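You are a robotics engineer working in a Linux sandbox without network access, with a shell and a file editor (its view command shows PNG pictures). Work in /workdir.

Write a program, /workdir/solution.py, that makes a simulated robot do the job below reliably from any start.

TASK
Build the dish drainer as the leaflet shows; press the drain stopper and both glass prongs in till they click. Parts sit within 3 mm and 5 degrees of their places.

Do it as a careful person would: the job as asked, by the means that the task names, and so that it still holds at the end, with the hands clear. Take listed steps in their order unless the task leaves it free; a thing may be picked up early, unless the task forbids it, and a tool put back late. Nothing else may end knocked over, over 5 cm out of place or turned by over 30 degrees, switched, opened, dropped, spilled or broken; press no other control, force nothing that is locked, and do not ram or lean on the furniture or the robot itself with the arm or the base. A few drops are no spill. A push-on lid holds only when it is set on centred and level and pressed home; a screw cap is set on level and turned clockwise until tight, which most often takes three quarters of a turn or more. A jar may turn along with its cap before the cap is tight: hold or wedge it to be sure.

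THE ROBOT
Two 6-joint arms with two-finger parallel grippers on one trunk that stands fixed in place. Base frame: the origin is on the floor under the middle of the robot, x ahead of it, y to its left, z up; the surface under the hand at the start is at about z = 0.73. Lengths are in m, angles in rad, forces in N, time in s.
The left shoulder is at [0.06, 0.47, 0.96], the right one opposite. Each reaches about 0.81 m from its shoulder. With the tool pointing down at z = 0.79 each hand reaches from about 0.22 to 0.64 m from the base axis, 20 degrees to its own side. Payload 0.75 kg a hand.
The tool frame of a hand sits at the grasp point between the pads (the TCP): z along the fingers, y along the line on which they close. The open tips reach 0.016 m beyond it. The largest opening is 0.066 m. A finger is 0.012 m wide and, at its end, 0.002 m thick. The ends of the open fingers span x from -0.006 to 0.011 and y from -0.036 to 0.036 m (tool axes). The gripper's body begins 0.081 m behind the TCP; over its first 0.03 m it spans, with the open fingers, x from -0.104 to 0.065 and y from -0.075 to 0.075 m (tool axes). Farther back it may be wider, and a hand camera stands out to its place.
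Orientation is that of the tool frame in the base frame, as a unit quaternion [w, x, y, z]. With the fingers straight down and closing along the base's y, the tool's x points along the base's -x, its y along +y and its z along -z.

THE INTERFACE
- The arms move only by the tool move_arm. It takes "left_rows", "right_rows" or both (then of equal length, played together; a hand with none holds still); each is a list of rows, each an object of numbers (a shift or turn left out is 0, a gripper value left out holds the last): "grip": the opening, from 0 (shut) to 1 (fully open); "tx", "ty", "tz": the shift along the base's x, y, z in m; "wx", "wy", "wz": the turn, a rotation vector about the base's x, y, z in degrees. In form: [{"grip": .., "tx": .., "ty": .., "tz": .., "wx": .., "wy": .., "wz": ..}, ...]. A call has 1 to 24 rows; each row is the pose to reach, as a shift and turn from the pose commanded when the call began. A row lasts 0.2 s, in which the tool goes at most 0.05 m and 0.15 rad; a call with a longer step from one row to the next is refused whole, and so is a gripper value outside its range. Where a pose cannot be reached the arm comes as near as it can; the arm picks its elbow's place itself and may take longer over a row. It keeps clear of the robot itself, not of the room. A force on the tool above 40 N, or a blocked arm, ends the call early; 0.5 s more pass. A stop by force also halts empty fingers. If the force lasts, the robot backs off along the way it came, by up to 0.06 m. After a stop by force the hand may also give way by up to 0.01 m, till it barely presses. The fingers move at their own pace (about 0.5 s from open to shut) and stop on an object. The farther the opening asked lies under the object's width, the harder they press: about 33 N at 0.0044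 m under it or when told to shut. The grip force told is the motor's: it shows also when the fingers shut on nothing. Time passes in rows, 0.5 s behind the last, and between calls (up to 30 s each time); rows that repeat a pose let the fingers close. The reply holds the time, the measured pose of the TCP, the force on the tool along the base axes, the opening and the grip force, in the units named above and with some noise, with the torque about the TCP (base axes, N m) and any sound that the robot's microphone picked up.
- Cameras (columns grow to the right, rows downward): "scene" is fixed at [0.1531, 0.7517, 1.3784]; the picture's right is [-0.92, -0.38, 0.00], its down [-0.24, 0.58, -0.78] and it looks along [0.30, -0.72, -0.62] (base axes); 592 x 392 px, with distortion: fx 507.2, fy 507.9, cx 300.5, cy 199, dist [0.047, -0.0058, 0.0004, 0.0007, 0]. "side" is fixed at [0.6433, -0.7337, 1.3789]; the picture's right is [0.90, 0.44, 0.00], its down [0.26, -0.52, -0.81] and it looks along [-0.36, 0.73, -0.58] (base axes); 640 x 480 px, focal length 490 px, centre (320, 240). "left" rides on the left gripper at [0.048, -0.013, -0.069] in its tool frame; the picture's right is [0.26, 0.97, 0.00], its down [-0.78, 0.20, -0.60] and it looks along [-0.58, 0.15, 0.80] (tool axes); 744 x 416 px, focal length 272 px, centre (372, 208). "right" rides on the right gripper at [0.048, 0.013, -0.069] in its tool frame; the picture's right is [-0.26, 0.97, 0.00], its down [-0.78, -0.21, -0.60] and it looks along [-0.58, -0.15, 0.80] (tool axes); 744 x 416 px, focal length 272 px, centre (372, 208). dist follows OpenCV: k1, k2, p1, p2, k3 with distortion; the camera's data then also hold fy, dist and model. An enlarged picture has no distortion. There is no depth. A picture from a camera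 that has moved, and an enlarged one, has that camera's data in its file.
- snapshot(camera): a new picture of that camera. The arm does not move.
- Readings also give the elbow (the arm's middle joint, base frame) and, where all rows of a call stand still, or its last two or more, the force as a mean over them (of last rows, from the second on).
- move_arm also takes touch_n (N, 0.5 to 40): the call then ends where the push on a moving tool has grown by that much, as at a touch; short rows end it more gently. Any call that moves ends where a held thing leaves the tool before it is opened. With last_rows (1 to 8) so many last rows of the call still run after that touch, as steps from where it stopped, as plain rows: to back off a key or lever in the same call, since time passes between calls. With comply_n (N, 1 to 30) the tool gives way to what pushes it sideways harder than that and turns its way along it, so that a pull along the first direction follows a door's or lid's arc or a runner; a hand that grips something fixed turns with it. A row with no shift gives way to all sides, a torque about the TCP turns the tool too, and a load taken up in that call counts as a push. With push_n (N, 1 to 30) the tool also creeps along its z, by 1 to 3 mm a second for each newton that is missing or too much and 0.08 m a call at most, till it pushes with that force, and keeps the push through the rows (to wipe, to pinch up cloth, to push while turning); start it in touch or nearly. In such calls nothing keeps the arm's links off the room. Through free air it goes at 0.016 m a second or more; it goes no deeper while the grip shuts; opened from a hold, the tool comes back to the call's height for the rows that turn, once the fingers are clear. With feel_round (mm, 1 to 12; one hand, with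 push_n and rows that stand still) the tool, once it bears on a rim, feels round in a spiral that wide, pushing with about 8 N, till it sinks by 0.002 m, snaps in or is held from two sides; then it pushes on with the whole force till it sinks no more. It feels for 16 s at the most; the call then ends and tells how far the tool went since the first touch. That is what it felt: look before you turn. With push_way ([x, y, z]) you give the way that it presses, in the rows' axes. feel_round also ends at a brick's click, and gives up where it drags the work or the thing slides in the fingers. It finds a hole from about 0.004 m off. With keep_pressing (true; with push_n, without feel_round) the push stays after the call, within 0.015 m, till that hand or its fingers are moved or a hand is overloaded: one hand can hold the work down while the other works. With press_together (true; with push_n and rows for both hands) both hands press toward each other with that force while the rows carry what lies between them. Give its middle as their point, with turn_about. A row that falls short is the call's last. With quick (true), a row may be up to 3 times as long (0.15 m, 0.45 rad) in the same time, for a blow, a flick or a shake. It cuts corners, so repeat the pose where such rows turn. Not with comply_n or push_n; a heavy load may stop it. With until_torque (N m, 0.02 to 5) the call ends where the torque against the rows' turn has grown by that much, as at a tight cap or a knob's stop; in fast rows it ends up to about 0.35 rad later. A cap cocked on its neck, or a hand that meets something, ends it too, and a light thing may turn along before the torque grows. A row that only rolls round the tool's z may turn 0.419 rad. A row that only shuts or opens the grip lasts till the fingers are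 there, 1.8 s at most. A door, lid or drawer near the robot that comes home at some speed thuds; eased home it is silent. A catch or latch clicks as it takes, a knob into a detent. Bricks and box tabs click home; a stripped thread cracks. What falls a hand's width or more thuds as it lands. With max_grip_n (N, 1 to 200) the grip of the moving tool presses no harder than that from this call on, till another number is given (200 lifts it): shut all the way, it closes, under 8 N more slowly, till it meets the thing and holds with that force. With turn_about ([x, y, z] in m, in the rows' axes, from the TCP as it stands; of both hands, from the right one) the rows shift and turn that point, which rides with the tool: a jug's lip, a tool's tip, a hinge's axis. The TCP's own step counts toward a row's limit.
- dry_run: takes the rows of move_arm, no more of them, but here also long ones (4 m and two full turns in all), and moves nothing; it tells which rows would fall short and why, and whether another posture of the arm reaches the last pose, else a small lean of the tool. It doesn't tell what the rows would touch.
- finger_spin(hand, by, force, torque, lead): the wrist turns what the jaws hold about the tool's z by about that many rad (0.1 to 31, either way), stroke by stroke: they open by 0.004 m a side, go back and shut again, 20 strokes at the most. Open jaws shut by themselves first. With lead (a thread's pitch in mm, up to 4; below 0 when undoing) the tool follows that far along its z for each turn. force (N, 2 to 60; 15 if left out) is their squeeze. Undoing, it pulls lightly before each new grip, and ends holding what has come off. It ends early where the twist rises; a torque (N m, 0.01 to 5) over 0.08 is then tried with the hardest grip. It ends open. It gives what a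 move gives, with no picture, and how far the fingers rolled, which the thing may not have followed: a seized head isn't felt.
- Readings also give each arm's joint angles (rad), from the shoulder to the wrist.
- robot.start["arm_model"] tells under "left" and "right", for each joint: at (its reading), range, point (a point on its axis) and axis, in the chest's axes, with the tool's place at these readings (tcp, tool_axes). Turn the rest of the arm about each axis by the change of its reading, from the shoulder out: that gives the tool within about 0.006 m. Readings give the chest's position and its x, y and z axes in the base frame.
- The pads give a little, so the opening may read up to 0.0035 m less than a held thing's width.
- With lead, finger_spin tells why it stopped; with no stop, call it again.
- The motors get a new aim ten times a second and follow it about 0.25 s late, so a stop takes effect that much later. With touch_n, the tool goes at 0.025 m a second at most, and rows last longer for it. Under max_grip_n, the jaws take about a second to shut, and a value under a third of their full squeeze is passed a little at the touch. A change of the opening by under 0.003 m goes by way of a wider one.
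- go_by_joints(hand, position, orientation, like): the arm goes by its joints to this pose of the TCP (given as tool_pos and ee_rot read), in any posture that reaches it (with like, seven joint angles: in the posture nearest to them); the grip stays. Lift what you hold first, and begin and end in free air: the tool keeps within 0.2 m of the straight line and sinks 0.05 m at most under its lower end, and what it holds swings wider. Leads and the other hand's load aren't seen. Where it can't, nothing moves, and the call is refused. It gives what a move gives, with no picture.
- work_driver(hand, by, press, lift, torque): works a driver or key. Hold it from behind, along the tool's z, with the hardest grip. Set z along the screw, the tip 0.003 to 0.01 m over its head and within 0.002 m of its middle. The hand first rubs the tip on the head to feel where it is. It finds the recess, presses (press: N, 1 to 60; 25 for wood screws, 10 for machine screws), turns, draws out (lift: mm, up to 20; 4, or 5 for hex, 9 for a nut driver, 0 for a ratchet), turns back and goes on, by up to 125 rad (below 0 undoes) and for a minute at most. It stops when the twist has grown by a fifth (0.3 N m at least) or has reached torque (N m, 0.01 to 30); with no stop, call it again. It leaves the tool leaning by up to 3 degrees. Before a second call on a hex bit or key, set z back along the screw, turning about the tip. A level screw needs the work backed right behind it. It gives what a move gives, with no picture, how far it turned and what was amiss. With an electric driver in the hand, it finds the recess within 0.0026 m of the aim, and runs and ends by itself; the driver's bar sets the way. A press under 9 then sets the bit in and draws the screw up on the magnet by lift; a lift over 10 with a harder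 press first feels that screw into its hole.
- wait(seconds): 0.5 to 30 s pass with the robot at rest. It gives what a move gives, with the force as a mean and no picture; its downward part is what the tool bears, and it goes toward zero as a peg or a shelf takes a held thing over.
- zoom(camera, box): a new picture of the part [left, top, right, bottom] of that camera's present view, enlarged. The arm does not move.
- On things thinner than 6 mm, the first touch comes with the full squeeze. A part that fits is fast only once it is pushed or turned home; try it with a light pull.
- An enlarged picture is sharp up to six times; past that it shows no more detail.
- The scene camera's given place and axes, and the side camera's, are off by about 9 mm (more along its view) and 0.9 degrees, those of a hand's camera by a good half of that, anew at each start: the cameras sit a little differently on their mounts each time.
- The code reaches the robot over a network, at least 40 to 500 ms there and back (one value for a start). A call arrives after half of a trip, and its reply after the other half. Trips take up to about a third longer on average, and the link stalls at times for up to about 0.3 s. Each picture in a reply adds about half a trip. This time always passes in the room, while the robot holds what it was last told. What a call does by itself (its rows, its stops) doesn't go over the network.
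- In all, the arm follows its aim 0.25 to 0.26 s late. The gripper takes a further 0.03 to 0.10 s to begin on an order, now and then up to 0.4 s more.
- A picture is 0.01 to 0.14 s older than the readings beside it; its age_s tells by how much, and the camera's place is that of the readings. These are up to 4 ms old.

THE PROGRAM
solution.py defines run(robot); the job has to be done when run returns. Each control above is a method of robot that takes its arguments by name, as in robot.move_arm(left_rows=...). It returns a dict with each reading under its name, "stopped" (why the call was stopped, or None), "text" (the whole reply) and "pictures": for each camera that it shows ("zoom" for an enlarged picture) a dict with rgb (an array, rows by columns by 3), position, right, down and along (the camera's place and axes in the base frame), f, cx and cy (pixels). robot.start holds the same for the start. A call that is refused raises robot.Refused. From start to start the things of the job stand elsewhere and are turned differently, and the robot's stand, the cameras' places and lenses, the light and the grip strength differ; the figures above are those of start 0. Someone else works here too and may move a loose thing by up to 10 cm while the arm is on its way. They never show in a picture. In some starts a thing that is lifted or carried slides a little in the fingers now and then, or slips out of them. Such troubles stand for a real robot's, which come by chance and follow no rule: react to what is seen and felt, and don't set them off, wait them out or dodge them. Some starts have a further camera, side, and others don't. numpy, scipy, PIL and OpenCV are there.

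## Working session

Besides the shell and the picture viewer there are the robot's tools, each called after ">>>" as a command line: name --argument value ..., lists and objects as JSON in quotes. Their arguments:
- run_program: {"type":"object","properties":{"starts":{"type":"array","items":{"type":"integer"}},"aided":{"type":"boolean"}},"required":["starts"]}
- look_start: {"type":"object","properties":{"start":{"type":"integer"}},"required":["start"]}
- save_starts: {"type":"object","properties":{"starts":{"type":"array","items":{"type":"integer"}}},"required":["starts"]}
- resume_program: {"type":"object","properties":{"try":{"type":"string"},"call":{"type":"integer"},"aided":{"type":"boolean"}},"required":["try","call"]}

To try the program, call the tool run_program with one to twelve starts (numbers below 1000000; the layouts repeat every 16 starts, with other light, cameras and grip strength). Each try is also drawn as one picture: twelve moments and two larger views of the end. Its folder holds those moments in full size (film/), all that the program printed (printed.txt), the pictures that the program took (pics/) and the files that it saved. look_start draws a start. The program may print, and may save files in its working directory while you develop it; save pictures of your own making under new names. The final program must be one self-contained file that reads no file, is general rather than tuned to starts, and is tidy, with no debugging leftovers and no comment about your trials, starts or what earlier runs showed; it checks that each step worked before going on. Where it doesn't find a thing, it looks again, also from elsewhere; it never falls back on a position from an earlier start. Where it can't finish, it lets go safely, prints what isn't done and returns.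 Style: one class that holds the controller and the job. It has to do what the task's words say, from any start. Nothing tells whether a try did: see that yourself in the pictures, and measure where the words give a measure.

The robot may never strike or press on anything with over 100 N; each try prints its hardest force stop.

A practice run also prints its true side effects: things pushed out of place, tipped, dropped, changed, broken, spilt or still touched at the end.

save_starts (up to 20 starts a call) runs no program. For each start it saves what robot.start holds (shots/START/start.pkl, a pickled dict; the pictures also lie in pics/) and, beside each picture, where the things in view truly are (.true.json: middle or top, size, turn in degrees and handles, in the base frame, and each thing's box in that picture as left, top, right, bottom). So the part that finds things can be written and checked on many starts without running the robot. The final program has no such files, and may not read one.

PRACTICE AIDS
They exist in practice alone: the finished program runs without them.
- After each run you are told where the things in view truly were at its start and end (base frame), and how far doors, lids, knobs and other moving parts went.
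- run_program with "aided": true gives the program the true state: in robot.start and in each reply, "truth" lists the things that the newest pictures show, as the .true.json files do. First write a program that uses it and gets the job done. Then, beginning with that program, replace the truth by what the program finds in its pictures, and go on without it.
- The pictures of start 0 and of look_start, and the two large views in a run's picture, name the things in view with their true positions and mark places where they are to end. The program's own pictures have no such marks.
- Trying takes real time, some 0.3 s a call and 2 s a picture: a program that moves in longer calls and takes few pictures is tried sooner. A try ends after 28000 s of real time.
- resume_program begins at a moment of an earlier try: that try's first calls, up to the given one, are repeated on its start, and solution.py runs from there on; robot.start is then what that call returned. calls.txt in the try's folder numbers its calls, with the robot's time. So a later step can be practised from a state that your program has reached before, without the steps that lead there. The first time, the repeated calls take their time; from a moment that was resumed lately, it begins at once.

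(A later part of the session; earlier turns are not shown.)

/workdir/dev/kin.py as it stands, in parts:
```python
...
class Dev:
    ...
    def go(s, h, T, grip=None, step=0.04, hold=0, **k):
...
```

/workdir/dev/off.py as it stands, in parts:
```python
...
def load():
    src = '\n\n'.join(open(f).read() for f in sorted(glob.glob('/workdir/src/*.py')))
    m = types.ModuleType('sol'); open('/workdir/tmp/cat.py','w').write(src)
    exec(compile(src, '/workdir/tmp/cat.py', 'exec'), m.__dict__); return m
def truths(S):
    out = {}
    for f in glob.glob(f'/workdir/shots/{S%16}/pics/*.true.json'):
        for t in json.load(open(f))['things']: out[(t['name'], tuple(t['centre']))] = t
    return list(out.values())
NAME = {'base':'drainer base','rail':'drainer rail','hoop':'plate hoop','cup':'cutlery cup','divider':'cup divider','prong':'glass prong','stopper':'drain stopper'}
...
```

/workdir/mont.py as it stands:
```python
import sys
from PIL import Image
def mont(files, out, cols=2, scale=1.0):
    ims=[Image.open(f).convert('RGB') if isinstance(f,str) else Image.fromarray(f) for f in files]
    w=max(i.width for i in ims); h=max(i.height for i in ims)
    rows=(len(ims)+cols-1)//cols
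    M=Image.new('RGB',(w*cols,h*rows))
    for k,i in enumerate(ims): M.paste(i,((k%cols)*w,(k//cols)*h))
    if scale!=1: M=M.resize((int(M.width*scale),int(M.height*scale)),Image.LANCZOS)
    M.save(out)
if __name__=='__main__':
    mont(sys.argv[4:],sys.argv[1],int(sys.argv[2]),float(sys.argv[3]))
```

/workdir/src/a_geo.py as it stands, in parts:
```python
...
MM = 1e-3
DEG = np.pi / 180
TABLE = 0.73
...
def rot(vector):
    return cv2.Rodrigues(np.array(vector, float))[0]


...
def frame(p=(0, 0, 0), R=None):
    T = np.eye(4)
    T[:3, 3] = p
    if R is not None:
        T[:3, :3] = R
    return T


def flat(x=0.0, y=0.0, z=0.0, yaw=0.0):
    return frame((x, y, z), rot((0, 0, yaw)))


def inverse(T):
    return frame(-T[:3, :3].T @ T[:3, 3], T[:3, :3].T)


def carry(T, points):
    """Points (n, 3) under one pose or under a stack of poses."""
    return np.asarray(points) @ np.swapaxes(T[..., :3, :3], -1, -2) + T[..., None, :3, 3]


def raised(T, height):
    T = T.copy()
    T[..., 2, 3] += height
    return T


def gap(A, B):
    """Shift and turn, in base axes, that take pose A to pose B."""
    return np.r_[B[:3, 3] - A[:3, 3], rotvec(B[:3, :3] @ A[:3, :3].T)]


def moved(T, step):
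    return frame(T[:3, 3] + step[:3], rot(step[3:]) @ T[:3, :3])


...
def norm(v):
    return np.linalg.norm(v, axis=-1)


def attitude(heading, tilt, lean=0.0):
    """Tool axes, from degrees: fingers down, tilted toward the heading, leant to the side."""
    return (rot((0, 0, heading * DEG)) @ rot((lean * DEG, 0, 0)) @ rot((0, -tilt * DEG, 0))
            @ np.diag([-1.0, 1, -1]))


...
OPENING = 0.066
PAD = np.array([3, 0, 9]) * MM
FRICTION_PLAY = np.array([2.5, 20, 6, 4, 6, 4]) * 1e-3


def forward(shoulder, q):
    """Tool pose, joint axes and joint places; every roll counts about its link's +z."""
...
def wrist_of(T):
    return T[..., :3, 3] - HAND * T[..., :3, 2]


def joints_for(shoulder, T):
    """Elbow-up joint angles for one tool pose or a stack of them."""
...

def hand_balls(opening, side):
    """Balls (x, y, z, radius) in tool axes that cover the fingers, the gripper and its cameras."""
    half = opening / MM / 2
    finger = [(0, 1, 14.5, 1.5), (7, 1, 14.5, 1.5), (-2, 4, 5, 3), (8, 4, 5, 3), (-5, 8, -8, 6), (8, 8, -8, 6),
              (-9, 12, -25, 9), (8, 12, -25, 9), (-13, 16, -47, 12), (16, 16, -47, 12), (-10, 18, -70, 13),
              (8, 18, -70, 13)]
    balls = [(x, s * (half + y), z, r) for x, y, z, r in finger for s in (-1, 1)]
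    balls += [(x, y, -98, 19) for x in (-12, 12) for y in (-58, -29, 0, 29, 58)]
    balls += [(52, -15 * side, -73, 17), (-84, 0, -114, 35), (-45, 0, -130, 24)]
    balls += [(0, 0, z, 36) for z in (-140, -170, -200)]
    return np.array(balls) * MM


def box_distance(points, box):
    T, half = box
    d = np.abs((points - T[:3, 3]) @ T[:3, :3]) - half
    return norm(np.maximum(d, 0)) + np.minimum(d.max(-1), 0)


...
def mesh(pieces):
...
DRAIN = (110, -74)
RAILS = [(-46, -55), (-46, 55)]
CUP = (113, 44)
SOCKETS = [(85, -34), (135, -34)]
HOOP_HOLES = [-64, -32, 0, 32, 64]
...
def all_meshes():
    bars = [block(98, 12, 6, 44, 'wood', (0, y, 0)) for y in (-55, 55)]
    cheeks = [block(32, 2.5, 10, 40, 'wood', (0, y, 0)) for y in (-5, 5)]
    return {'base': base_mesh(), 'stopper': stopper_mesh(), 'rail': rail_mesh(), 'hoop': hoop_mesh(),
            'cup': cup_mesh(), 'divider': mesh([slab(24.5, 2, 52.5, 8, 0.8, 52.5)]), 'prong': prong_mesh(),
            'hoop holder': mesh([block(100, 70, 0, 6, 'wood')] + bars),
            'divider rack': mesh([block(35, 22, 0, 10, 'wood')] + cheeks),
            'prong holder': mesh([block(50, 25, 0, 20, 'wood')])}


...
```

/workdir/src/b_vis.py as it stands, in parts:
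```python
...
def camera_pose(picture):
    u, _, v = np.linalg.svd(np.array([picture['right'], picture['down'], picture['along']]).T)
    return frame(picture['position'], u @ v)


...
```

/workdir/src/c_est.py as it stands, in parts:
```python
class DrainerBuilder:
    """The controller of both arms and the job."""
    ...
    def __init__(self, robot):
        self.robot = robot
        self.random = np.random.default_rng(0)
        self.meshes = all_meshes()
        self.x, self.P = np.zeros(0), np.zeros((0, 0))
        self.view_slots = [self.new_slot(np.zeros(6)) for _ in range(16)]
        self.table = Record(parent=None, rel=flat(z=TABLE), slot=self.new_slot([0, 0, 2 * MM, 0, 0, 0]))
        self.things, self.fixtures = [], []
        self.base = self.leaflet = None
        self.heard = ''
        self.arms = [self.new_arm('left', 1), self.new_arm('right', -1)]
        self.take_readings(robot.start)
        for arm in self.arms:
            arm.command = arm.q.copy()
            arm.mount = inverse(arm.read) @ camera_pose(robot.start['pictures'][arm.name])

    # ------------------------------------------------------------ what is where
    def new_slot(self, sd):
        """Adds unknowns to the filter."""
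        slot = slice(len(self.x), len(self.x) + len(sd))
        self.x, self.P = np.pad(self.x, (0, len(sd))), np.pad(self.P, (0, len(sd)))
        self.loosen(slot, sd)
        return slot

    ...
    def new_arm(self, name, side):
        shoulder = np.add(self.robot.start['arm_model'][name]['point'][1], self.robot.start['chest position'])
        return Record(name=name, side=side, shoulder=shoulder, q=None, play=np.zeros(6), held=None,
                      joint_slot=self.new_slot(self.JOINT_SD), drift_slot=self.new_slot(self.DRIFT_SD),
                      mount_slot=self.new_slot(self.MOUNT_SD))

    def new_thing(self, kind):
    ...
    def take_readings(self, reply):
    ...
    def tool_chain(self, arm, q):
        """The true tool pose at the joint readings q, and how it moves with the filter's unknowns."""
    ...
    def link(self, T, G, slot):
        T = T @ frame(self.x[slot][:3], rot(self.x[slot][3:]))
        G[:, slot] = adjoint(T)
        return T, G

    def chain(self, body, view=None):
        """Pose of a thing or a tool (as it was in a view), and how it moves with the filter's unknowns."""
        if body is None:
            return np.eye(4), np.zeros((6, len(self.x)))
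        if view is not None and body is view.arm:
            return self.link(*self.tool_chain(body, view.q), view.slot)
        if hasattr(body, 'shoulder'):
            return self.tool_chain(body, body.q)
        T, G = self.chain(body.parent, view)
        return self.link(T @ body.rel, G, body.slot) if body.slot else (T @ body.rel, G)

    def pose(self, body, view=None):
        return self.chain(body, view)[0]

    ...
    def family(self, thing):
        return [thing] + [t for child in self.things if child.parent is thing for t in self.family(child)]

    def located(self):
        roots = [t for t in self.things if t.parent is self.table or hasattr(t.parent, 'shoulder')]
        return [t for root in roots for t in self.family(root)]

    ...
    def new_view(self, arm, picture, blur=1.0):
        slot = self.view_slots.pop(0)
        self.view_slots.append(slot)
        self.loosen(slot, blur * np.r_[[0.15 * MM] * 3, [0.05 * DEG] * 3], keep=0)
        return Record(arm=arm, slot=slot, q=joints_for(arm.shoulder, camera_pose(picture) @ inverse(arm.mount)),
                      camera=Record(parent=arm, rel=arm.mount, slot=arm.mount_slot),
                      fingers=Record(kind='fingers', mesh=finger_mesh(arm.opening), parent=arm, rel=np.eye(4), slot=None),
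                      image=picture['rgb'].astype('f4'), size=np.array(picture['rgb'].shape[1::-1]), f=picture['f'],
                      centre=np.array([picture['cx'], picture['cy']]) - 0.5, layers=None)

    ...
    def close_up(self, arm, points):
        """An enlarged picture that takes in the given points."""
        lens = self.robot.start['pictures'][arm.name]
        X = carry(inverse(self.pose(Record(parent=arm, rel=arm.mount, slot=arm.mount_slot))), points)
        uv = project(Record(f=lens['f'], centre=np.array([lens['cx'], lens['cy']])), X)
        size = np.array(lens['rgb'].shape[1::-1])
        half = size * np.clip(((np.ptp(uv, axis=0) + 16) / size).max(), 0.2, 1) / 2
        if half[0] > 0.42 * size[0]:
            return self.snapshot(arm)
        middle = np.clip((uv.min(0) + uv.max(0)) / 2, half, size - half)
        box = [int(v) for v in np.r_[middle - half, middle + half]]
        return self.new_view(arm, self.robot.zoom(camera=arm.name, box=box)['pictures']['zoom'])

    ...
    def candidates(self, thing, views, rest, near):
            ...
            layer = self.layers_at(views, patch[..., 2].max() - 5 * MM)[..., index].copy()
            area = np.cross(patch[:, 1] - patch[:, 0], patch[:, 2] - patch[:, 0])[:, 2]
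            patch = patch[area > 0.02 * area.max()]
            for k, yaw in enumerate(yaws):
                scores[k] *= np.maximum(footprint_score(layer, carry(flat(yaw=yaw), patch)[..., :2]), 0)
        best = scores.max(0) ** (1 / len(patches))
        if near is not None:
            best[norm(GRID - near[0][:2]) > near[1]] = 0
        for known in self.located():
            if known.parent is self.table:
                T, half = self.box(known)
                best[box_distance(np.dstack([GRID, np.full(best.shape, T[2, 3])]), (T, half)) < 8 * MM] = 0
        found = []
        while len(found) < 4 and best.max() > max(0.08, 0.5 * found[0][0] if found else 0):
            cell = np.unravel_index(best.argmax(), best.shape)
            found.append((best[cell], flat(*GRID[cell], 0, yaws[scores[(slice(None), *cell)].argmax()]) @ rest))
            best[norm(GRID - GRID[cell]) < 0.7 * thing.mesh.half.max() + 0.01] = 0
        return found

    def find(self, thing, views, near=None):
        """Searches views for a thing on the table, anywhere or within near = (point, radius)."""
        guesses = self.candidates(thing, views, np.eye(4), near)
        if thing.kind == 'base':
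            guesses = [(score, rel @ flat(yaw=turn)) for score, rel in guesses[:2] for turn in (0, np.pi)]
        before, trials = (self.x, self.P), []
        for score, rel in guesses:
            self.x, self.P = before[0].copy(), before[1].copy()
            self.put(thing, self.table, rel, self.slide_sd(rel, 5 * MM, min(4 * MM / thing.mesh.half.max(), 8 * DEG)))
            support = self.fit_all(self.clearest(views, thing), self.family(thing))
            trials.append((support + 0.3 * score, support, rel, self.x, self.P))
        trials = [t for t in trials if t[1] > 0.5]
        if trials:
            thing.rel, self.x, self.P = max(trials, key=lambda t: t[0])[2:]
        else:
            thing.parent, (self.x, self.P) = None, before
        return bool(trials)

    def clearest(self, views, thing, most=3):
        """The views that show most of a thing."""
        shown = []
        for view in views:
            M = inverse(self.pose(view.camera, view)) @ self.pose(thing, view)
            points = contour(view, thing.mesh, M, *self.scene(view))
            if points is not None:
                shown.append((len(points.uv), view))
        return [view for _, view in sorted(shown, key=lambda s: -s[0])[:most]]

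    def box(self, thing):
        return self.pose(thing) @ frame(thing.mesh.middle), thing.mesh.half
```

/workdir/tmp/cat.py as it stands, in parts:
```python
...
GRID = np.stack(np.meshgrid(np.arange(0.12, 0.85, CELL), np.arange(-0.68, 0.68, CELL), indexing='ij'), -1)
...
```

```bash
cd /workdir && ls runs/006_start15/pics | head -30 | tr '\n' ' '; head -12 runs/006_start15/calls.txt | cut -c1-200; python3 - <<'EOF'
p='src/c_est.py'; s=open(p).read()
s=s.replace("""        if view is not None and body is view.arm:
            return self.link(*self.tool_chain(body, view.q), view.slot)
        if hasattr(body, 'shoulder'):
            return self.tool_chain(body, body.q)
""","""        if body.kind == 'arm':
            T, G = self.tool_chain(body, view.q[body.name] if view else body.q)
            return self.link(T, G, view.slot) if view and body is view.arm else (T, G)
""")
s=s.replace("""        return Record(name=name, side=side, shoulder=shoulder, q=None, play=np.zeros(6), held=None,
                      joint_slot""","""        return Record(kind='arm', name=name, side=side, shoulder=shoulder, q=None, held=None,
                      play=np.zeros(6), sag=np.zeros(6),
                      joint_slot""")
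s=s.replace("self.table = Record(parent=None,","self.table = Record(kind='table', parent=None,")
s=s.replace("roots = [t for t in self.things if t.parent is self.table or hasattr(t.parent, 'shoulder')]","roots = [t for t in self.things if t.parent and t.parent.kind in ('table', 'arm')]")
s=s.replace("""            arm.mount = inverse(arm.read) @ camera_pose(robot.start['pictures'][arm.name])
""","""            arm.camera = Record(kind='camera', parent=arm, slot=self.new_slot(self.MOUNT_SD),
                                rel=inverse(arm.read) @ camera_pose(robot.start['pictures'][arm.name]))
""")
s=s.replace("""drift_slot=self.new_slot(self.DRIFT_SD),
                      mount_slot=self.new_slot(self.MOUNT_SD))""","""drift_slot=self.new_slot(self.DRIFT_SD))""")
s=s.replace("""        return Record(arm=arm, slot=slot, q=joints_for(arm.shoulder, camera_pose(picture) @ inverse(arm.mount)),
                      camera=Record(parent=arm, rel=arm.mount, slot=arm.mount_slot),
""","""        q = {a.name: a.q for a in self.arms}
        q[arm.name] = joints_for(arm.shoulder, camera_pose(picture) @ inverse(arm.camera.rel))
        return Record(arm=arm, slot=slot, q=q, camera=arm.camera,
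""")
s=s.replace("self.pose(Record(parent=arm, rel=arm.mount, slot=arm.mount_slot))","self.pose(arm.camera)")
s=s.replace("""        self.things, self.fixtures = [], []
        self.base = self.leaflet = None
""","""        self.things = []
        self.fixtures = [TABLE_BOX, TRUNK_BOX]
        self.base = self.new_thing('base')
        self.first_place = None
""")
s=s.replace("""        for known in self.located():
            if known.parent is self.table:
                T, half = self.box(known)
                best[box_distance(np.dstack([GRID, np.full(best.shape, T[2, 3])]), (T, half)) < 8 * MM] = 0
""","""        taken = [self.box(known) for known in self.located() if known.parent is self.table]
        if self.first_place is not None:
            taken.append((self.first_place @ flat(0.35), np.array([0.2, 0.2, 1])))
        for T, half in taken:
            best[box_distance(np.dstack([GRID, np.full(best.shape, T[2, 3])]), (T, half)) < 8 * MM] = 0
""")
s=s.replace("trials.append((support + 0.3 * score,","trials.append((support + score,").replace("if t[1] > 0.5]","if t[1] > 0.45]")
s=s.replace("""    def clearest(self, views, thing, most=3):
        \"\"\"The views that show most of a thing.\"\"\"""","""    def clearest(self, views, thing):
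        \"\"\"The views that show most of a thing, two of each hand at the most.\"\"\"""")
s=s.replace("""        return [view for _, view in sorted(shown, key=lambda s: -s[0])[:most]]
""","""        shown.sort(key=lambda s: -s[0])
        best = []
        for count, view in shown:
            if count > 0.4 * shown[0][0] and sum(v.arm is view.arm for v in best) < 2:
                best.append(view)
        return best
""")
open(p,'w').write(s)

p='src/a_geo.py'; s=open(p).read()
s=s.replace("""FRICTION_PLAY = np.array([2.5, 20, 6, 4, 6, 4]) * 1e-3
""","""REACH = 0.6
# How far each joint trails its command through friction, and how far it yields to a torque of 1 N m.
FRICTION_PLAY = np.array([2.5, 20, 5, 4, 6, 4]) * 1e-3
SOFTNESS = 1 / np.array([45, 130, 130, 45, 37, 10])
TABLE_BOX = flat(0.6, 0, TABLE - 0.5), np.array([2, 2, 0.5])
TRUNK_BOX = flat(0, 0, 0.6), np.array([0.18, 0.7, 0.225])
""")
s=s.replace("""def hand_balls(""","""def jacobian(shoulder, q, point):
    _, axes, places = forward(shoulder, q)
    return np.c_[np.cross(axes, point - places), axes].T


def strain(shoulder, T):
    \"\"\"A cost for tool poses that passes 1 near the ends of the arm's reach and of its joints' ranges.\"\"\"
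    q = np.abs(joints_for(shoulder, T))
    span = norm(wrist_of(T) - shoulder)
    excess = [(span - 0.55) / 0.035, (0.26 - span) / 0.06, (q[..., 3] - 1.2) / 0.8, (0.75 - q[..., 4]) / 0.35,
              (q[..., 4] - 1.85) / 0.22, (q[..., 5] - 2.0) / 0.7]
    return sum(np.maximum(e, 0) ** 4 for e in excess) + 0.05 * q[..., 5]


def hand_balls(""")
s+='''
# Ways to hold each part: height of the pads, width between them, opening on approach (all mm),
# the first heading and the step between equivalent ones, the largest tilt (degrees).
HOLDS = {'stopper': [(20, 14, 36, 0, 30, 40)],
         'rail': [(14, 24, 40, 0, 180, 35)],
         'hoop': [(97, 12, 24, 90, 180, 50)],
         'cup': [(78, 56, 66, 90, 180, 35)],
         'divider': [(99, 4, 24, 0, 180, 45), (96, 49, 64, 90, 180, 20)],
         'prong': [(104.5, 16, 34, 0, 30, 45)]}

# The leaflet's order: part, its place on the base (the divider's in the cup), depth of its fit (mm).
STEPS = ([('stopper', (*DRAIN, 10), 7)] + [('rail', (*p, 8), 14) for p in RAILS]
         + [('hoop', (RAILS[0][0] + x, 0, 8), 22) for x in HOOP_HOLES]
         + [('cup', (*CUP, 8), 10.5), ('divider', (0, 0, 3), 84)] + [('prong', (*p, 10), 14) for p in SOCKETS])
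CLICKING = ('stopper', 'prong')
'''
open(p,'w').write(s)
EOF
cat > src/d_move.py <<'EOF'
    # ------------------------------------------------------------ moving

    def joints_to(self, arm, T):
        """The joint readings at which the tool truly has the pose T, or comes nearest to it."""
        q = joints_for(arm.shoulder, T)
        for _ in range(3):
            read = T @ inverse(self.tool_chain(arm, q)[0]) @ forward(arm.shoulder, q)[0]
            wrist = wrist_of(read) - arm.shoulder
            read[:3, 3] -= wrist * max(1 - REACH / norm(wrist), 0)
            q = joints_for(arm.shoulder, read)
        return q

    def send(self, arm, commands, opening=None):
        """Plays joint commands as rows. Raises RuntimeError where the robot ends them early."""
        grip = {} if opening is None else {'grip': float(np.clip(opening / OPENING, 0, 1))}
        dense = [arm.command]
        for q in commands:
            step = gap(forward(arm.shoulder, dense[-1])[0], forward(arm.shoulder, q)[0])
            dense.extend(np.linspace(dense[-1], q, 2 + int(max(norm(step[:3]) / 0.045, norm(step[3:]) / 0.14)))[1:])
        for first in range(1, len(dense), 24):
            origin, batch = forward(arm.shoulder, arm.command)[0], dense[first:first + 24]
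            steps = [gap(origin, forward(arm.shoulder, q)[0]) / [1, 1, 1, DEG, DEG, DEG] for q in batch]
            rows = [dict(zip(('tx', 'ty', 'tz', 'wx', 'wy', 'wz'), step.tolist()), **grip) for step in steps]
            reply = self.robot.move_arm(**{arm.name + '_rows': rows})
            self.take_readings(reply)
            arm.command = batch[-1]
            trouble = reply['stopped'] or next((key for key in reply if 'out of reach' in key), None)
            if trouble:
                arm.command, arm.play = arm.q + arm.sag, np.zeros(6)
                raise RuntimeError(trouble)

    def follow(self, arm, waypoints, pace=0.035, opening=None, push=None):
        """Moves through joint waypoints at a pace per row, leading each joint by its friction.

        With push, the hand may touch something, and ends up pressing down with about that many newtons.
        """
        Q = np.array([arm.q, *waypoints])
        poses = [forward(arm.shoulder, q)[0] for q in Q]
        steps = np.array([gap(a, b) for a, b in zip(poses, poses[1:])])
        lengths = np.max([norm(steps[:, :3]), 0.28 * norm(steps[:, 3:]), 0.15 * np.abs(np.diff(Q, axis=0)).max(1)], 0)
        clock = np.r_[0, np.cumsum(lengths / pace + 1e-9)]
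        ticks = np.linspace(0, clock[-1], 2 + int(clock[-1]))
        path = np.array([np.interp(ticks, clock, joint) for joint in Q.T]).T
        commands = []
        for q, change in zip(path, np.diff(path, axis=0, append=path[-1:])):
            arm.play = np.clip(arm.play + 10 * change, -FRICTION_PLAY, FRICTION_PLAY)
            commands.append(q + arm.sag + arm.play)
        if push:
            point = self.pose(arm.held or arm)[:3, 3]
            commands = list(commands - push * SOFTNESS * jacobian(arm.shoulder, arm.q, point)[2])
        self.send(arm, commands + commands[-1:] * int(lengths.sum() > 0.02), opening)
        if push is None:
            arm.sag = arm.command - arm.q - arm.play

    def straight(self, arm, start, goal):
        step = gap(start, goal)
        shares = np.linspace(0, 1, 2 + int(norm(step[:3]) / 0.012))[1:]
        return [self.joints_to(arm, moved(start, share * step)) for share in shares]

    def line(self, arm, goal, pace=0.02, opening=None, push=None):
        self.follow(arm, self.straight(arm, self.pose(arm), goal), pace, opening, push)

    def steer(self, arm, goal, slack=0.8 * DEG, push=None):
        """A small, exact move. Shoulder and elbow stick, so they are not reversed for a slight tilt."""
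        step = self.joints_to(arm, goal) - arm.q
        J = jacobian(arm.shoulder, arm.q, self.pose(arm.held or arm)[:3, 3])
        weights, wanted, free = np.array([1, 1, 0.3, 0.03, 0.03, 0.1]), J @ step, np.ones(6)
        for joint in (2, 1):
            if step[joint] * arm.play[joint] < 0:
                fewer = free * (np.arange(6) != joint)
                trial = np.linalg.lstsq(weights[:, None] * J * fewer, weights * wanted, rcond=1e-9)[0]
                miss = J @ trial - wanted
                if norm(miss[3:]) < slack and abs(miss[2]) < 1.5 * MM:
                    step, free = trial, fewer
        self.follow(arm, [arm.q + step], 0.006, push=push)

    def relax(self, arm):
        """Takes all load off the joints, so that the hand stays put when it lets go."""
        arm.play = np.zeros(6)
        self.send(arm, np.linspace(arm.command, arm.q + arm.sag, 3)[1:])

    def set_grip(self, arm, opening):
        self.send(arm, [arm.command], opening)

    # ------------------------------------------------------------ keeping clear

    def balls(self, arm, q):
        """Balls in the base frame that cover an arm's hand, its forearm and what it holds."""
        T, _, places = forward(arm.shoulder, q)
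        hand = self.carried_balls(arm)
        return np.vstack([np.c_[carry(T, hand[:, :3]), hand[:, 3]],
                          np.c_[np.linspace(places[2], places[3], 7), np.full(7, 0.045)]])

    def carried_balls(self, arm):
        balls = hand_balls(arm.opening, arm.side)
        if arm.held:
            corners = carry(self.in_hand(arm), arm.held.mesh.corners)
            balls = np.vstack([balls, np.c_[corners, np.full(8, 3 * MM)]])
        return balls

    def in_hand(self, arm):
        return inverse(self.pose(arm)) @ self.pose(arm.held)

    def obstacles(self, but=()):
        standing = [t for t in self.located() if t.parent.kind != 'arm' and not any(t is b for b in but)]
        return self.fixtures + [self.box(t) for t in standing]

    def crowding(self, poses, balls, boxes, margin):
        """A cost for tool poses that rises from 0 at the margin to 4 where a ball touches a box."""
        centres = carry(poses, balls[:, :3])
        room = np.min([box_distance(centres, box) for box in boxes], 0) - balls[:, 3]
        return 4 * np.maximum(1 - room / margin, 0).max(-1) ** 2

    def elbow_room(self, arm, waypoints):
        """The least distance to the other arm on a way."""
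        far = self.balls(self.other(arm), self.other(arm).q)
        near = np.vstack([self.balls(arm, q) for q in waypoints])
        return (norm(near[:, None, :3] - far[:, :3]) - near[:, 3:] - far[:, 3]).min()

    def route(self, arm, goal):
        """Joint waypoints to a pose, rising only as far as is needed to clear things."""
        start, balls, boxes = self.pose(arm), self.carried_balls(arm), self.obstacles()
        options = []
        for level in TABLE + np.array([0, 0.1, 0.15, 0.2, 0.29]):
            up, over = (raised(T, max(level - (carry(T, balls[:, :3])[:, 2] - balls[:, 3]).min(), 0))
                        for T in (start, goal))
            across = np.linspace(self.joints_to(arm, up), self.joints_to(arm, over), 16)
            poses = np.array([self.tool_chain(arm, q)[0] for q in across])
            options.append((self.crowding(poses, balls, boxes, 0.03).max() + 0.5 * level, level, up, over, across))
        _, _, up, over, across = min(options, key=lambda option: option[:2])
        return self.straight(arm, start, up) + list(across[1:]) + self.straight(arm, over, goal)

    def travel(self, arm, goal, opening=None):
        way = self.route(arm, goal)
        if self.elbow_room(arm, way) < 0.04:
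            self.park(self.other(arm))
        self.follow(arm, way, 0.028 if arm.held else 0.04, opening)

    def park(self, arm):
        self.follow(arm, self.route(arm, frame((0.36, 0.42 * arm.side, 1.03), attitude(0, 0))))

    def watch(self, arm, points, distance, tilt, avoid=(), unlike=None):
        """Brings a free hand to where its camera has a clear sight of the points.

        It keeps away from the other arm and from that arm's postures in avoid, and from the pose unlike.
        """
        sight = np.array([-0.37, 0.14 * arm.side, 0.92])
        choices = np.array(list(product(range(0, 360, 15), range(-30, 50, 15), (0.17, 0.2, 0.24, 0.28, 0.33, 0.4, 0.5))))
        poses = np.array([frame(points.mean(0), attitude(h, t)) @ frame(-d * sight - arm.camera.rel[:3, 3])
                          for h, t, d in choices])
        cost = strain(arm.shoulder, poses) + np.abs(choices[:, 1] - tilt) / 50 + 8 * np.abs(choices[:, 2] - distance)
        poses, cost = poses[cost < 6], cost[cost < 6]
        if not len(poses):
            return False
        balls, other = hand_balls(OPENING, arm.side), self.other(arm)
        far = np.vstack([self.balls(other, q) for q in [other.q, *avoid]])
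        cost += self.crowding(poses, balls, self.obstacles(), 0.05) ** 2
        rays = points + np.linspace(0.06, 0.9, 22)[:, None, None, None] * ((poses @ arm.camera.rel)[:, None, :3, 3] - points)
        for thing in self.located():
            if thing.parent.kind != 'arm' and box_distance(points, self.box(thing)).min() > 0:
                cost += (box_distance(rays, self.box(thing)) < 4 * MM).any(0).mean(1) * (0.5 if thing.kind == 'hoop' else 2)
        for k in np.argsort(cost)[:150]:
            room = (norm(carry(poses[k], balls[:, :3])[:, None] - far[:, :3]) - balls[:, 3:] - far[:, 3]).min()
            blocked = (norm(rays[:, k, :, None] - far[:, :3]) < far[:, 3]).any((0, 2)).mean()
            cost[k] += 10 * max(1 - room / 0.07, 0) ** 2 + 2 * blocked - 100
        if unlike is not None:
            cost += 1.5 * np.exp(-(norm(poses[:, :3, 3] - unlike[:3, 3]) / 0.07) ** 2)
        for k in np.argsort(cost)[:12]:
            way = self.route(arm, poses[k])
            if self.elbow_room(arm, way) > 0.03:
                if norm(way[-1] - arm.q) > 0.08:
                    self.follow(arm, way, 0.04, OPENING)
                return True
        return False
EOF
cat > src/e_plan.py <<'EOF'
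    # ------------------------------------------------------------ planning

    def seat_pose(self, seat):
        if seat.kind == 'divider':
            return self.pose(self.fitted('cup')[0]) @ seat.rel
        T = self.pose(self.base) @ seat.rel
        rails = self.fitted('rail')
        if seat.kind == 'hoop' and len(rails) == 2:
            a, b = (carry(self.pose(rail), [seat.rel[:3, 3] * [1, 0, 0] - rail.rel[:3, 3] * [1, 0, 0]])[0] for rail in rails)
            T = flat(*(a + b)[:2] / 2, T[2, 3], np.arctan2(a[0] - b[0], b[1] - a[1]))
        return T

    def fitted(self, kind):
        return [seat.part for seat in self.seats if seat.kind == kind and seat.part]

    def holds(self, kind):
        """Ways to hold a part. Each has tool poses in the part's axes that differ only by its symmetry."""
        found = []
        for rank, (height, width, opening, heading, step, most) in enumerate(HOLDS[kind]):
            for tilt, lean in product(range(-most, most + 1, 5), (0, -12, 12, -22, 22) if kind == 'rail' else (0,)):
                tools = [frame((0, 0, height * MM), attitude(h, tilt, lean)) @ frame(-PAD) for h in range(heading, 360, step)]
                found.append(Record(tools=np.array(tools), width=width * MM, opening=opening * MM,
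                                    cost=0.5 * (tilt / most) ** 2 + 0.5 * rank + abs(lean) / 15))
        return found

    def grasp_costs(self, arm, holds, T, lift, part=None):
        """For each hold the cost of its tool poses on a part at T; with part, its surroundings count too."""
        costs = []
        if part:
            beside = self.obstacles(but=(part, self.base))
            below = [self.box(self.base), (T @ frame(part.mesh.middle), part.mesh.half)]
        poses = T @ np.concatenate([hold.tools for hold in holds])
        effort = np.maximum(strain(arm.shoulder, poses), strain(arm.shoulder, raised(poses, lift)))
        for hold, cost in zip(holds, np.split(effort, np.cumsum([len(hold.tools) for hold in holds]))):
            if part and cost.min() < 10:
                balls = hand_balls(hold.opening, arm.side)
                cost = (cost + self.crowding(T @ hold.tools, balls, beside, 3 * MM + 0.6 * balls[:, 3])
                        + self.crowding(T @ hold.tools, balls[balls[:, 2] < -0.06], below, 0.015))
            costs.append(cost)
        return costs

    def pick_options(self, kind):
        """Each loose part of a kind with each arm, and the costs of taking it by each hold."""
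        holds = self.holds(kind)
        return holds, [(part, arm, self.grasp_costs(arm, holds, self.pose(part), 0.05, part))
                       for part in self.located() if part.kind == kind and not part.seat for arm in self.arms]

    def best_plan(self, seat):
        """The cheapest way to bring some part to a seat."""
        holds, options = self.pick_options(seat.kind)
        plans = []
        for part, arm, picks in options:
            puts = self.grasp_costs(arm, holds, self.seat_pose(seat), seat.lift, part)
            for hold, pick, put in zip(holds, picks, puts):
                tool = hold.tools[pick.argmin()]
                plans.append(Record(cost=hold.cost + pick.min() + put.min(), part=part, arm=arm, hold=hold, seat=seat,
                                    tool=tool, spin=hold.tools[put.argmin()] @ inverse(tool)))
        if not plans:
            raise RuntimeError('no %s is in sight' % seat.kind)
        return min(plans, key=lambda plan: plan.cost)

    def base_ways(self):
        """Shifts of the base that are free of other things, each with the corner of its way."""
        T, half = self.box(self.base)
        others = [t for t in self.located() if t.parent is self.table and t is not self.base]
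        outline = np.array(list(product(np.linspace(-1, 1, 13), np.linspace(-1, 1, 7), [0])))
        points = np.vstack([carry(self.box(t)[0], outline * t.mesh.half) for t in others]) * [1, 1, 0] + [0, 0, T[2, 3]]
        margin = np.minimum(box_distance(points, (T, half)) - MM, 0.012)
        home = self.first_place[:3, 3] - self.pose(self.base)[:3, 3]
        ways = []
        for dx, dy in product(np.arange(-0.1, 0.011, 0.0125), np.arange(-0.24, 0.241, 0.015)):
            shift = (home + [dx, dy, 0]) * [1, 1, 0]
            for corner in (shift / 2, shift * [1, 0, 0], shift * [0, 1, 0]):
                stops = np.vstack([np.linspace(0, corner, 6), np.linspace(corner, shift, 6)])
                if (box_distance(points - stops[:, None], (T, half)) > margin).all():
                    ways.append((shift, corner))
                    break
        return ways

    def shift_costs(self, seats, shifts):
        """For each shift of the base, the cost of serving each of the seats."""
        table, known = [], {}
        for seat in seats:
            if seat.kind not in known:
                known[seat.kind] = self.pick_options(seat.kind)
            holds, options = known[seat.kind]
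            T = self.pose(self.base) @ (flat(*np.array(CUP) * MM, 8 * MM) if seat.kind == 'divider' else np.eye(4)) @ seat.rel
            poses = np.array([frame(shift) for shift in shifts])[:, None] @ T @ np.concatenate([h.tools for h in holds])
            best = np.full(len(shifts), 1e3)
            for arm in self.arms:
                picks = [[h.cost + c.min() for h, c in zip(holds, costs)] for _, a, costs in options if a is arm]
                if picks and np.min(picks) < 10:
                    puts = [strain(arm.shoulder, raised(poses.reshape(-1, 4, 4), lift)) for lift in (0, seat.lift)]
                    picks = np.repeat(np.min(picks, 0), [len(h.tools) for h in holds])
                    best = np.minimum(best, (np.max(puts, 0).reshape(len(shifts), -1) + picks).min(1))
            table.append(best)
        return np.array(table).T

    def rim_hold(self, stops):
        """The cheapest pinch on the base's rim for sliding it by the given shifts: cost, arm and tool pose."""
        spots = ([(x, y, 0) for x in (-100, -50, 0, 50, 100) for y in (-103, 103)]
                 + [(x, y, 90) for x in (-158, 158) for y in (-60, 0, 60)])
        choices = [(x, y, heading + turn, tilt) for x, y, heading in spots for turn in (0, 180) for tilt in (-25, 0, 25)]
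        tools = np.array([frame(np.array([x, y, 17]) * MM, attitude(h, t)) @ frame(-PAD) for x, y, h, t in choices])
        base, options = self.pose(self.base), []
        own = [self.box(t) for t in self.family(self.base)[1:]] + [TABLE_BOX]
        lever = np.abs(np.cross((base @ tools)[:, :3, 3] - base[:3, 3], stops[-1] / norm(stops[-1]))[:, 2])
        for arm in (a for a in self.arms if not a.held):
            balls = hand_balls(0.016, arm.side)
            margin = 3 * MM + 0.6 * balls[:, 3]
            along = [frame(stop) @ base @ tools for stop in [np.zeros(3), *stops]]
            cost = np.max([strain(arm.shoulder, poses) + self.crowding(poses, balls, self.obstacles(self.family(self.base)), margin)
                           for poses in along], 0)
            cost += self.crowding(base @ tools, balls, own, margin) + 6 * lever + np.abs(choices)[:, 3] / 80
            options.append((cost.min(), arm, tools[cost.argmin()]))
        return min(options, key=lambda option: option[0])

    def best_slide(self, seat):
        """A slide of the base that eases this seat and, as far as it can, the later ones; or None."""
        ways = [(np.zeros(3), None)] + self.base_ways()
        shifts = np.array([shift for shift, _ in ways])
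        later = [s for s in self.seats if not s.part and s is not seat]
        costs = self.shift_costs([seat] + later, shifts)
        weights = np.array([0.5 if s.kind == seat.kind else 0.15 for s in later])
        total = costs[:, 0] + np.minimum(costs[:, 1:], 2.5) @ weights + 2 * norm(shifts)
        for k in np.argsort(total)[:15]:
            if total[k] < total[0] - 0.5 and costs[k, 0] < costs[0, 0] - 0.3:
                stops = ways[k][::-1]
                cost, arm, tool = self.rim_hold(stops)
                if cost < 3:
                    return Record(arm=arm, tool=tool, stops=stops)
        return None
EOF
cat > dev/t9.py <<'EOF'
"offline planning on true layouts"
from off import *
m = load()
def setup(S):
    st=pickle.load(open(f'/workdir/shots/{S}/start.pkl','rb'))
    b=m.DrainerBuilder(types.SimpleNamespace(start=st)); tr=truths(S)
    if S==10: tr.append(dict(name='prong holder',centre=[.711,-.224],yaw=91))
    for kind in ['base','hoop holder','prong holder','divider rack','rail','cup','stopper']:
        c=[t for t in tr if t['name']==NAME.get(kind,kind)]
        if not c: print('   missing',kind)
        for t in c:
            th=b.base if kind=='base' else b.new_thing(kind)
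            b.put(th,b.table,m.flat(*t['centre'][:2],0,np.radians(t['yaw'])),np.zeros(6))
    b.note_surroundings()
    return b
if __name__=='__main__':
  for S in map(int, sys.argv[1:]):
    b=setup(S); t0=time.time(); out=[]
    while any(not s.part for s in b.seats):
        try: seat=b.next_seat(); plan=b.best_plan(seat)
        except RuntimeError as e: out.append(str(e)); break
        if plan.cost>1.2:
            sl=b.best_slide(seat)
            if sl:
                out.append('[%.1f SLIDE %s %s]'%(plan.cost,sl.arm.name[0],np.round(sl.stops[-1][:2]*100).astype(int)))
                b.base.rel=m.frame(sl.stops[-1])@b.base.rel; plan=b.best_plan(seat)
        tilt=np.degrees(np.arccos(-plan.tool[2,2]))
        out.append('%s%s%d:%.1f%s'%(seat.kind[0],plan.arm.name[0].upper(),round(tilt),plan.cost,'!!' if plan.cost>2.5 else ''))
        b.settle(plan.part,seat)
    print(S,np.round(b.first_place[:2,3],2),' '.join(out),'%.0fs'%(time.time()-t0))
EOF
cat > src/f_job.py <<'EOF'
    # ------------------------------------------------------------ the job

    def note_surroundings(self):
        """Marks the space behind the base, where the leaflet leans, as one to keep out of."""
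        self.first_place = frame(self.pose(self.base)[:3, 3])
        leaflet = self.first_place @ frame((0.13, 0, 0), rot((0, 30 * DEG, 0))) @ frame((0.05, 0, 0.155))
        self.fixtures.append((leaflet, np.array([0.05, 0.22, 0.155])))

    def next_seat(self):
        waiting = [seat for seat in self.seats if not seat.part]
        alike = [seat for seat in waiting if seat.kind == waiting[0].kind]
        if alike[0].kind == 'hoop':
            return max(alike, key=lambda seat: self.seat_pose(seat)[1, 3])
        return min(alike, key=lambda seat: self.best_plan(seat).cost)

    def settle(self, part, seat):
        """Records that a part sits in its seat."""
        parent = self.fitted('cup')[0] if seat.kind == 'divider' else self.base
        wobble = 0.15 if seat.kind in ('rail', 'cup') else 1.5
        self.put(part, parent, seat.rel, np.r_[[0.4 * MM] * 3, wobble * DEG, wobble * DEG, 0.3 * DEG])
        part.seat, seat.part = seat, part
EOF
python3 - <<'EOF'
p='/workdir/src/c_est.py'; s=open(p).read()
s=s.replace("""        self.first_place = None
""","""        self.first_place = None
        self.seats = [Record(kind=kind, rel=frame(np.array(place) * MM), depth=depth * MM, part=None,
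                             lift=0.1 if kind == 'hoop' else depth * MM + 0.03) for kind, place, depth in STEPS]
""")
open(p,'w').write(s)
EOF
cd dev; python3 t9.py 0 1 2 3 4 5 6 7 8 9 10 11 12 13 14 15
```

```text
000_left.json 000_left.png 000_right.json 000_right.png 000_scene.json 000_scene.png 000_side.json 000_side.png 002_left.json 002_left.png 004_left.json 004_left.png 005_zoom.json 005_zoom.png 008_left.json 008_left.png 010_left.json 010_left.png 011_zoom.json 011_zoom.png 014_right.json 014_right.png 016_zoom.json 016_zoom.png 018_right.json 018_right.png 019_zoom.json 019_zoom.png 022_right.json 022_right.png 1 1.6 s move_arm
2 1.8 s snapshot
3 4.1 s move_arm
4 4.2 s snapshot
5 4.4 s zoom
6 7.1 s move_arm
7 7.2 s snapshot
8 8.7 s move_arm
9 8.9 s snapshot
10 9.1 s zoom
11 10.8 s move_arm
12 12.1 s move_arm
0 [ 0.49 -0.01] sR10:0.1 rL5:0.1 [1.3 SLIDE l [-4  3]] rL35:0.8 hL0:0.1 hL5:0.1 hL15:0.2 hL20:0.5 hL25:2.0 cR10:0.2 dR25:0.3 pR15:0.1 pR15:0.1 2s
   missing prong holder
1 [0.54 0.04] sR5:0.1 rL10:0.2 [2.5 SLIDE l [-1  5]] rL30:0.6 hL5:0.1 hL10:0.1 hL15:0.3 hL25:0.7 [1.5 SLIDE r [-9  0]] hL15:0.2 cR25:0.4 dR35:0.5 no prong is in sight 2s
2 [ 0.54 -0.03] sR0:0.0 rL25:0.4 [9.2 SLIDE r [0 2]] rL37:6.6!! hL25:0.3 hL30:1.5 [2.8 SLIDE r [-10   0]] hL15:0.4 hL25:1.0 hL35:2.6!! cR0:0.1 dR10:0.1 pR5:0.0 pR5:0.0 3s
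   missing divider rack
3 [0.55 0.11] sR20:0.2 rL0:0.1 rL35:1.0 hL5:0.1 hL10:0.1 hL15:0.2 hL20:0.4 hL25:1.2 [22.7 SLIDE r [-10  -1]] cR30:0.5 no divider is in sight 1s
4 [0.54 0.06] sR30:0.4 rL5:0.1 [1.7 SLIDE l [-10   2]] rL5:0.2 hL0:0.0 hL0:0.1 hL0:0.1 hL5:0.1 hL15:0.2 cR20:0.3 dR35:0.5 pR10:0.1 pR15:0.1 2s
5 [ 0.46 -0.07] sR5:0.0 rR0:0.1 rR30:0.6 hL25:0.2 [1.5 SLIDE r [-10  11]] hL0:0.1 hL0:0.1 hL0:0.1 hL10:0.1 cR5:0.0 dR5:0.1 pR0:0.0 pR0:0.0 3s
   missing prong holder
6 [ 0.42 -0.05] sR15:0.1 rL5:0.1 [1.5 SLIDE r [-1 -3]] rR10:0.4 hL15:0.1 hL20:0.6 [2.4 SLIDE r [-9  8]] hL0:0.1 hL0:0.1 hL10:0.2 cR5:0.1 dR0:0.1 no prong is in sight 2s
   missing divider rack
7 [ 0.47 -0.08] sR0:0.0 rR5:0.1 [9.1 SLIDE l [-1  2]] rL35:4.1!! hL20:0.2 hL25:1.1 [3.9 SLIDE r [-9  6]] hL5:0.1 hL10:0.1 hL20:0.5 cR0:0.1 no divider is in sight 2s
8 [ 0.47 -0.02] sR5:0.0 rL5:0.1 rL30:0.7 hL10:0.1 hL15:0.4 [1.2 SLIDE r [-8  6]] hL0:0.1 hL5:0.1 hL15:0.2 cR0:0.1 dR10:0.2 pR0:0.0 pR5:0.0 2s
9 [ 0.49 -0.05] sR0:0.3 rL20:0.2 [3.4 SLIDE r [-8  0]] rL30:1.1 hL5:0.1 hL15:0.3 hL25:1.0 [3.1 SLIDE r [-2  2]] hL25:1.2 hL35:4.2!! cR0:0.1 dR0:0.1 pR0:0.0 pR0:0.0 4s
10 [0.57 0.01] sR5:0.0 rL20:0.4 [9.4 SLIDE l [-5  6]] rL30:0.7 hL5:0.1 hL10:0.1 hL15:0.3 hL20:0.7 [1.5 SLIDE r [-5  2]] hL15:0.3 cR30:0.6 dR45:0.7 pR40:0.5 pR45:1.0 3s
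11 [0.55 0.05] sR10:0.1 rL10:0.2 [3.7 SLIDE l [-9  3]] rL35:2.4 hL0:0.0 hL0:0.0 hL5:0.1 hL10:0.1 hL15:0.4 cR30:0.5 dR45:0.7 pR10:0.1 pR15:0.1 2s
12 [ 0.47 -0.1 ] sR35:0.7 rR0:0.1 rR35:0.8 hL25:0.9 [5.6 SLIDE r [-10   3]] hL10:0.1 hL20:0.6 hL25:2.7!! hL45:9.8!! cR0:0.1 dR0:0.1 pR0:0.0 pR0:0.0 3s
13 [ 0.54 -0.07] sR5:0.0 rR20:0.4 [11.2 SLIDE r [0 5]] rL37:8.6!! hL30:0.3 [2.6 SLIDE r [-10   2]] hL10:0.1 hL20:0.4 hL25:1.1 hL30:3.9!! cR5:0.1 dR15:0.2 pR5:0.0 pR10:0.0 3s
14 [ 0.43 -0.13] sR20:0.3 rR5:0.1 rR5:0.9 [13.9 SLIDE r [-10   6]] hL30:0.4 hL40:3.7!! hL50:10.7!! hL50:37.3!! hR50:100.8!! cR5:0.1 dR10:0.4 pR10:0.0 pR20:0.1 4s
15 [0.45 0.08] sR0:0.0 rL12:1.3 rL26:12.1!! hL0:0.0 hL0:0.0 hL0:0.1 hL5:0.1 hL10:0.2 cR25:0.4 dR35:0.5 pR5:0.0 pR15:0.1 3s
```

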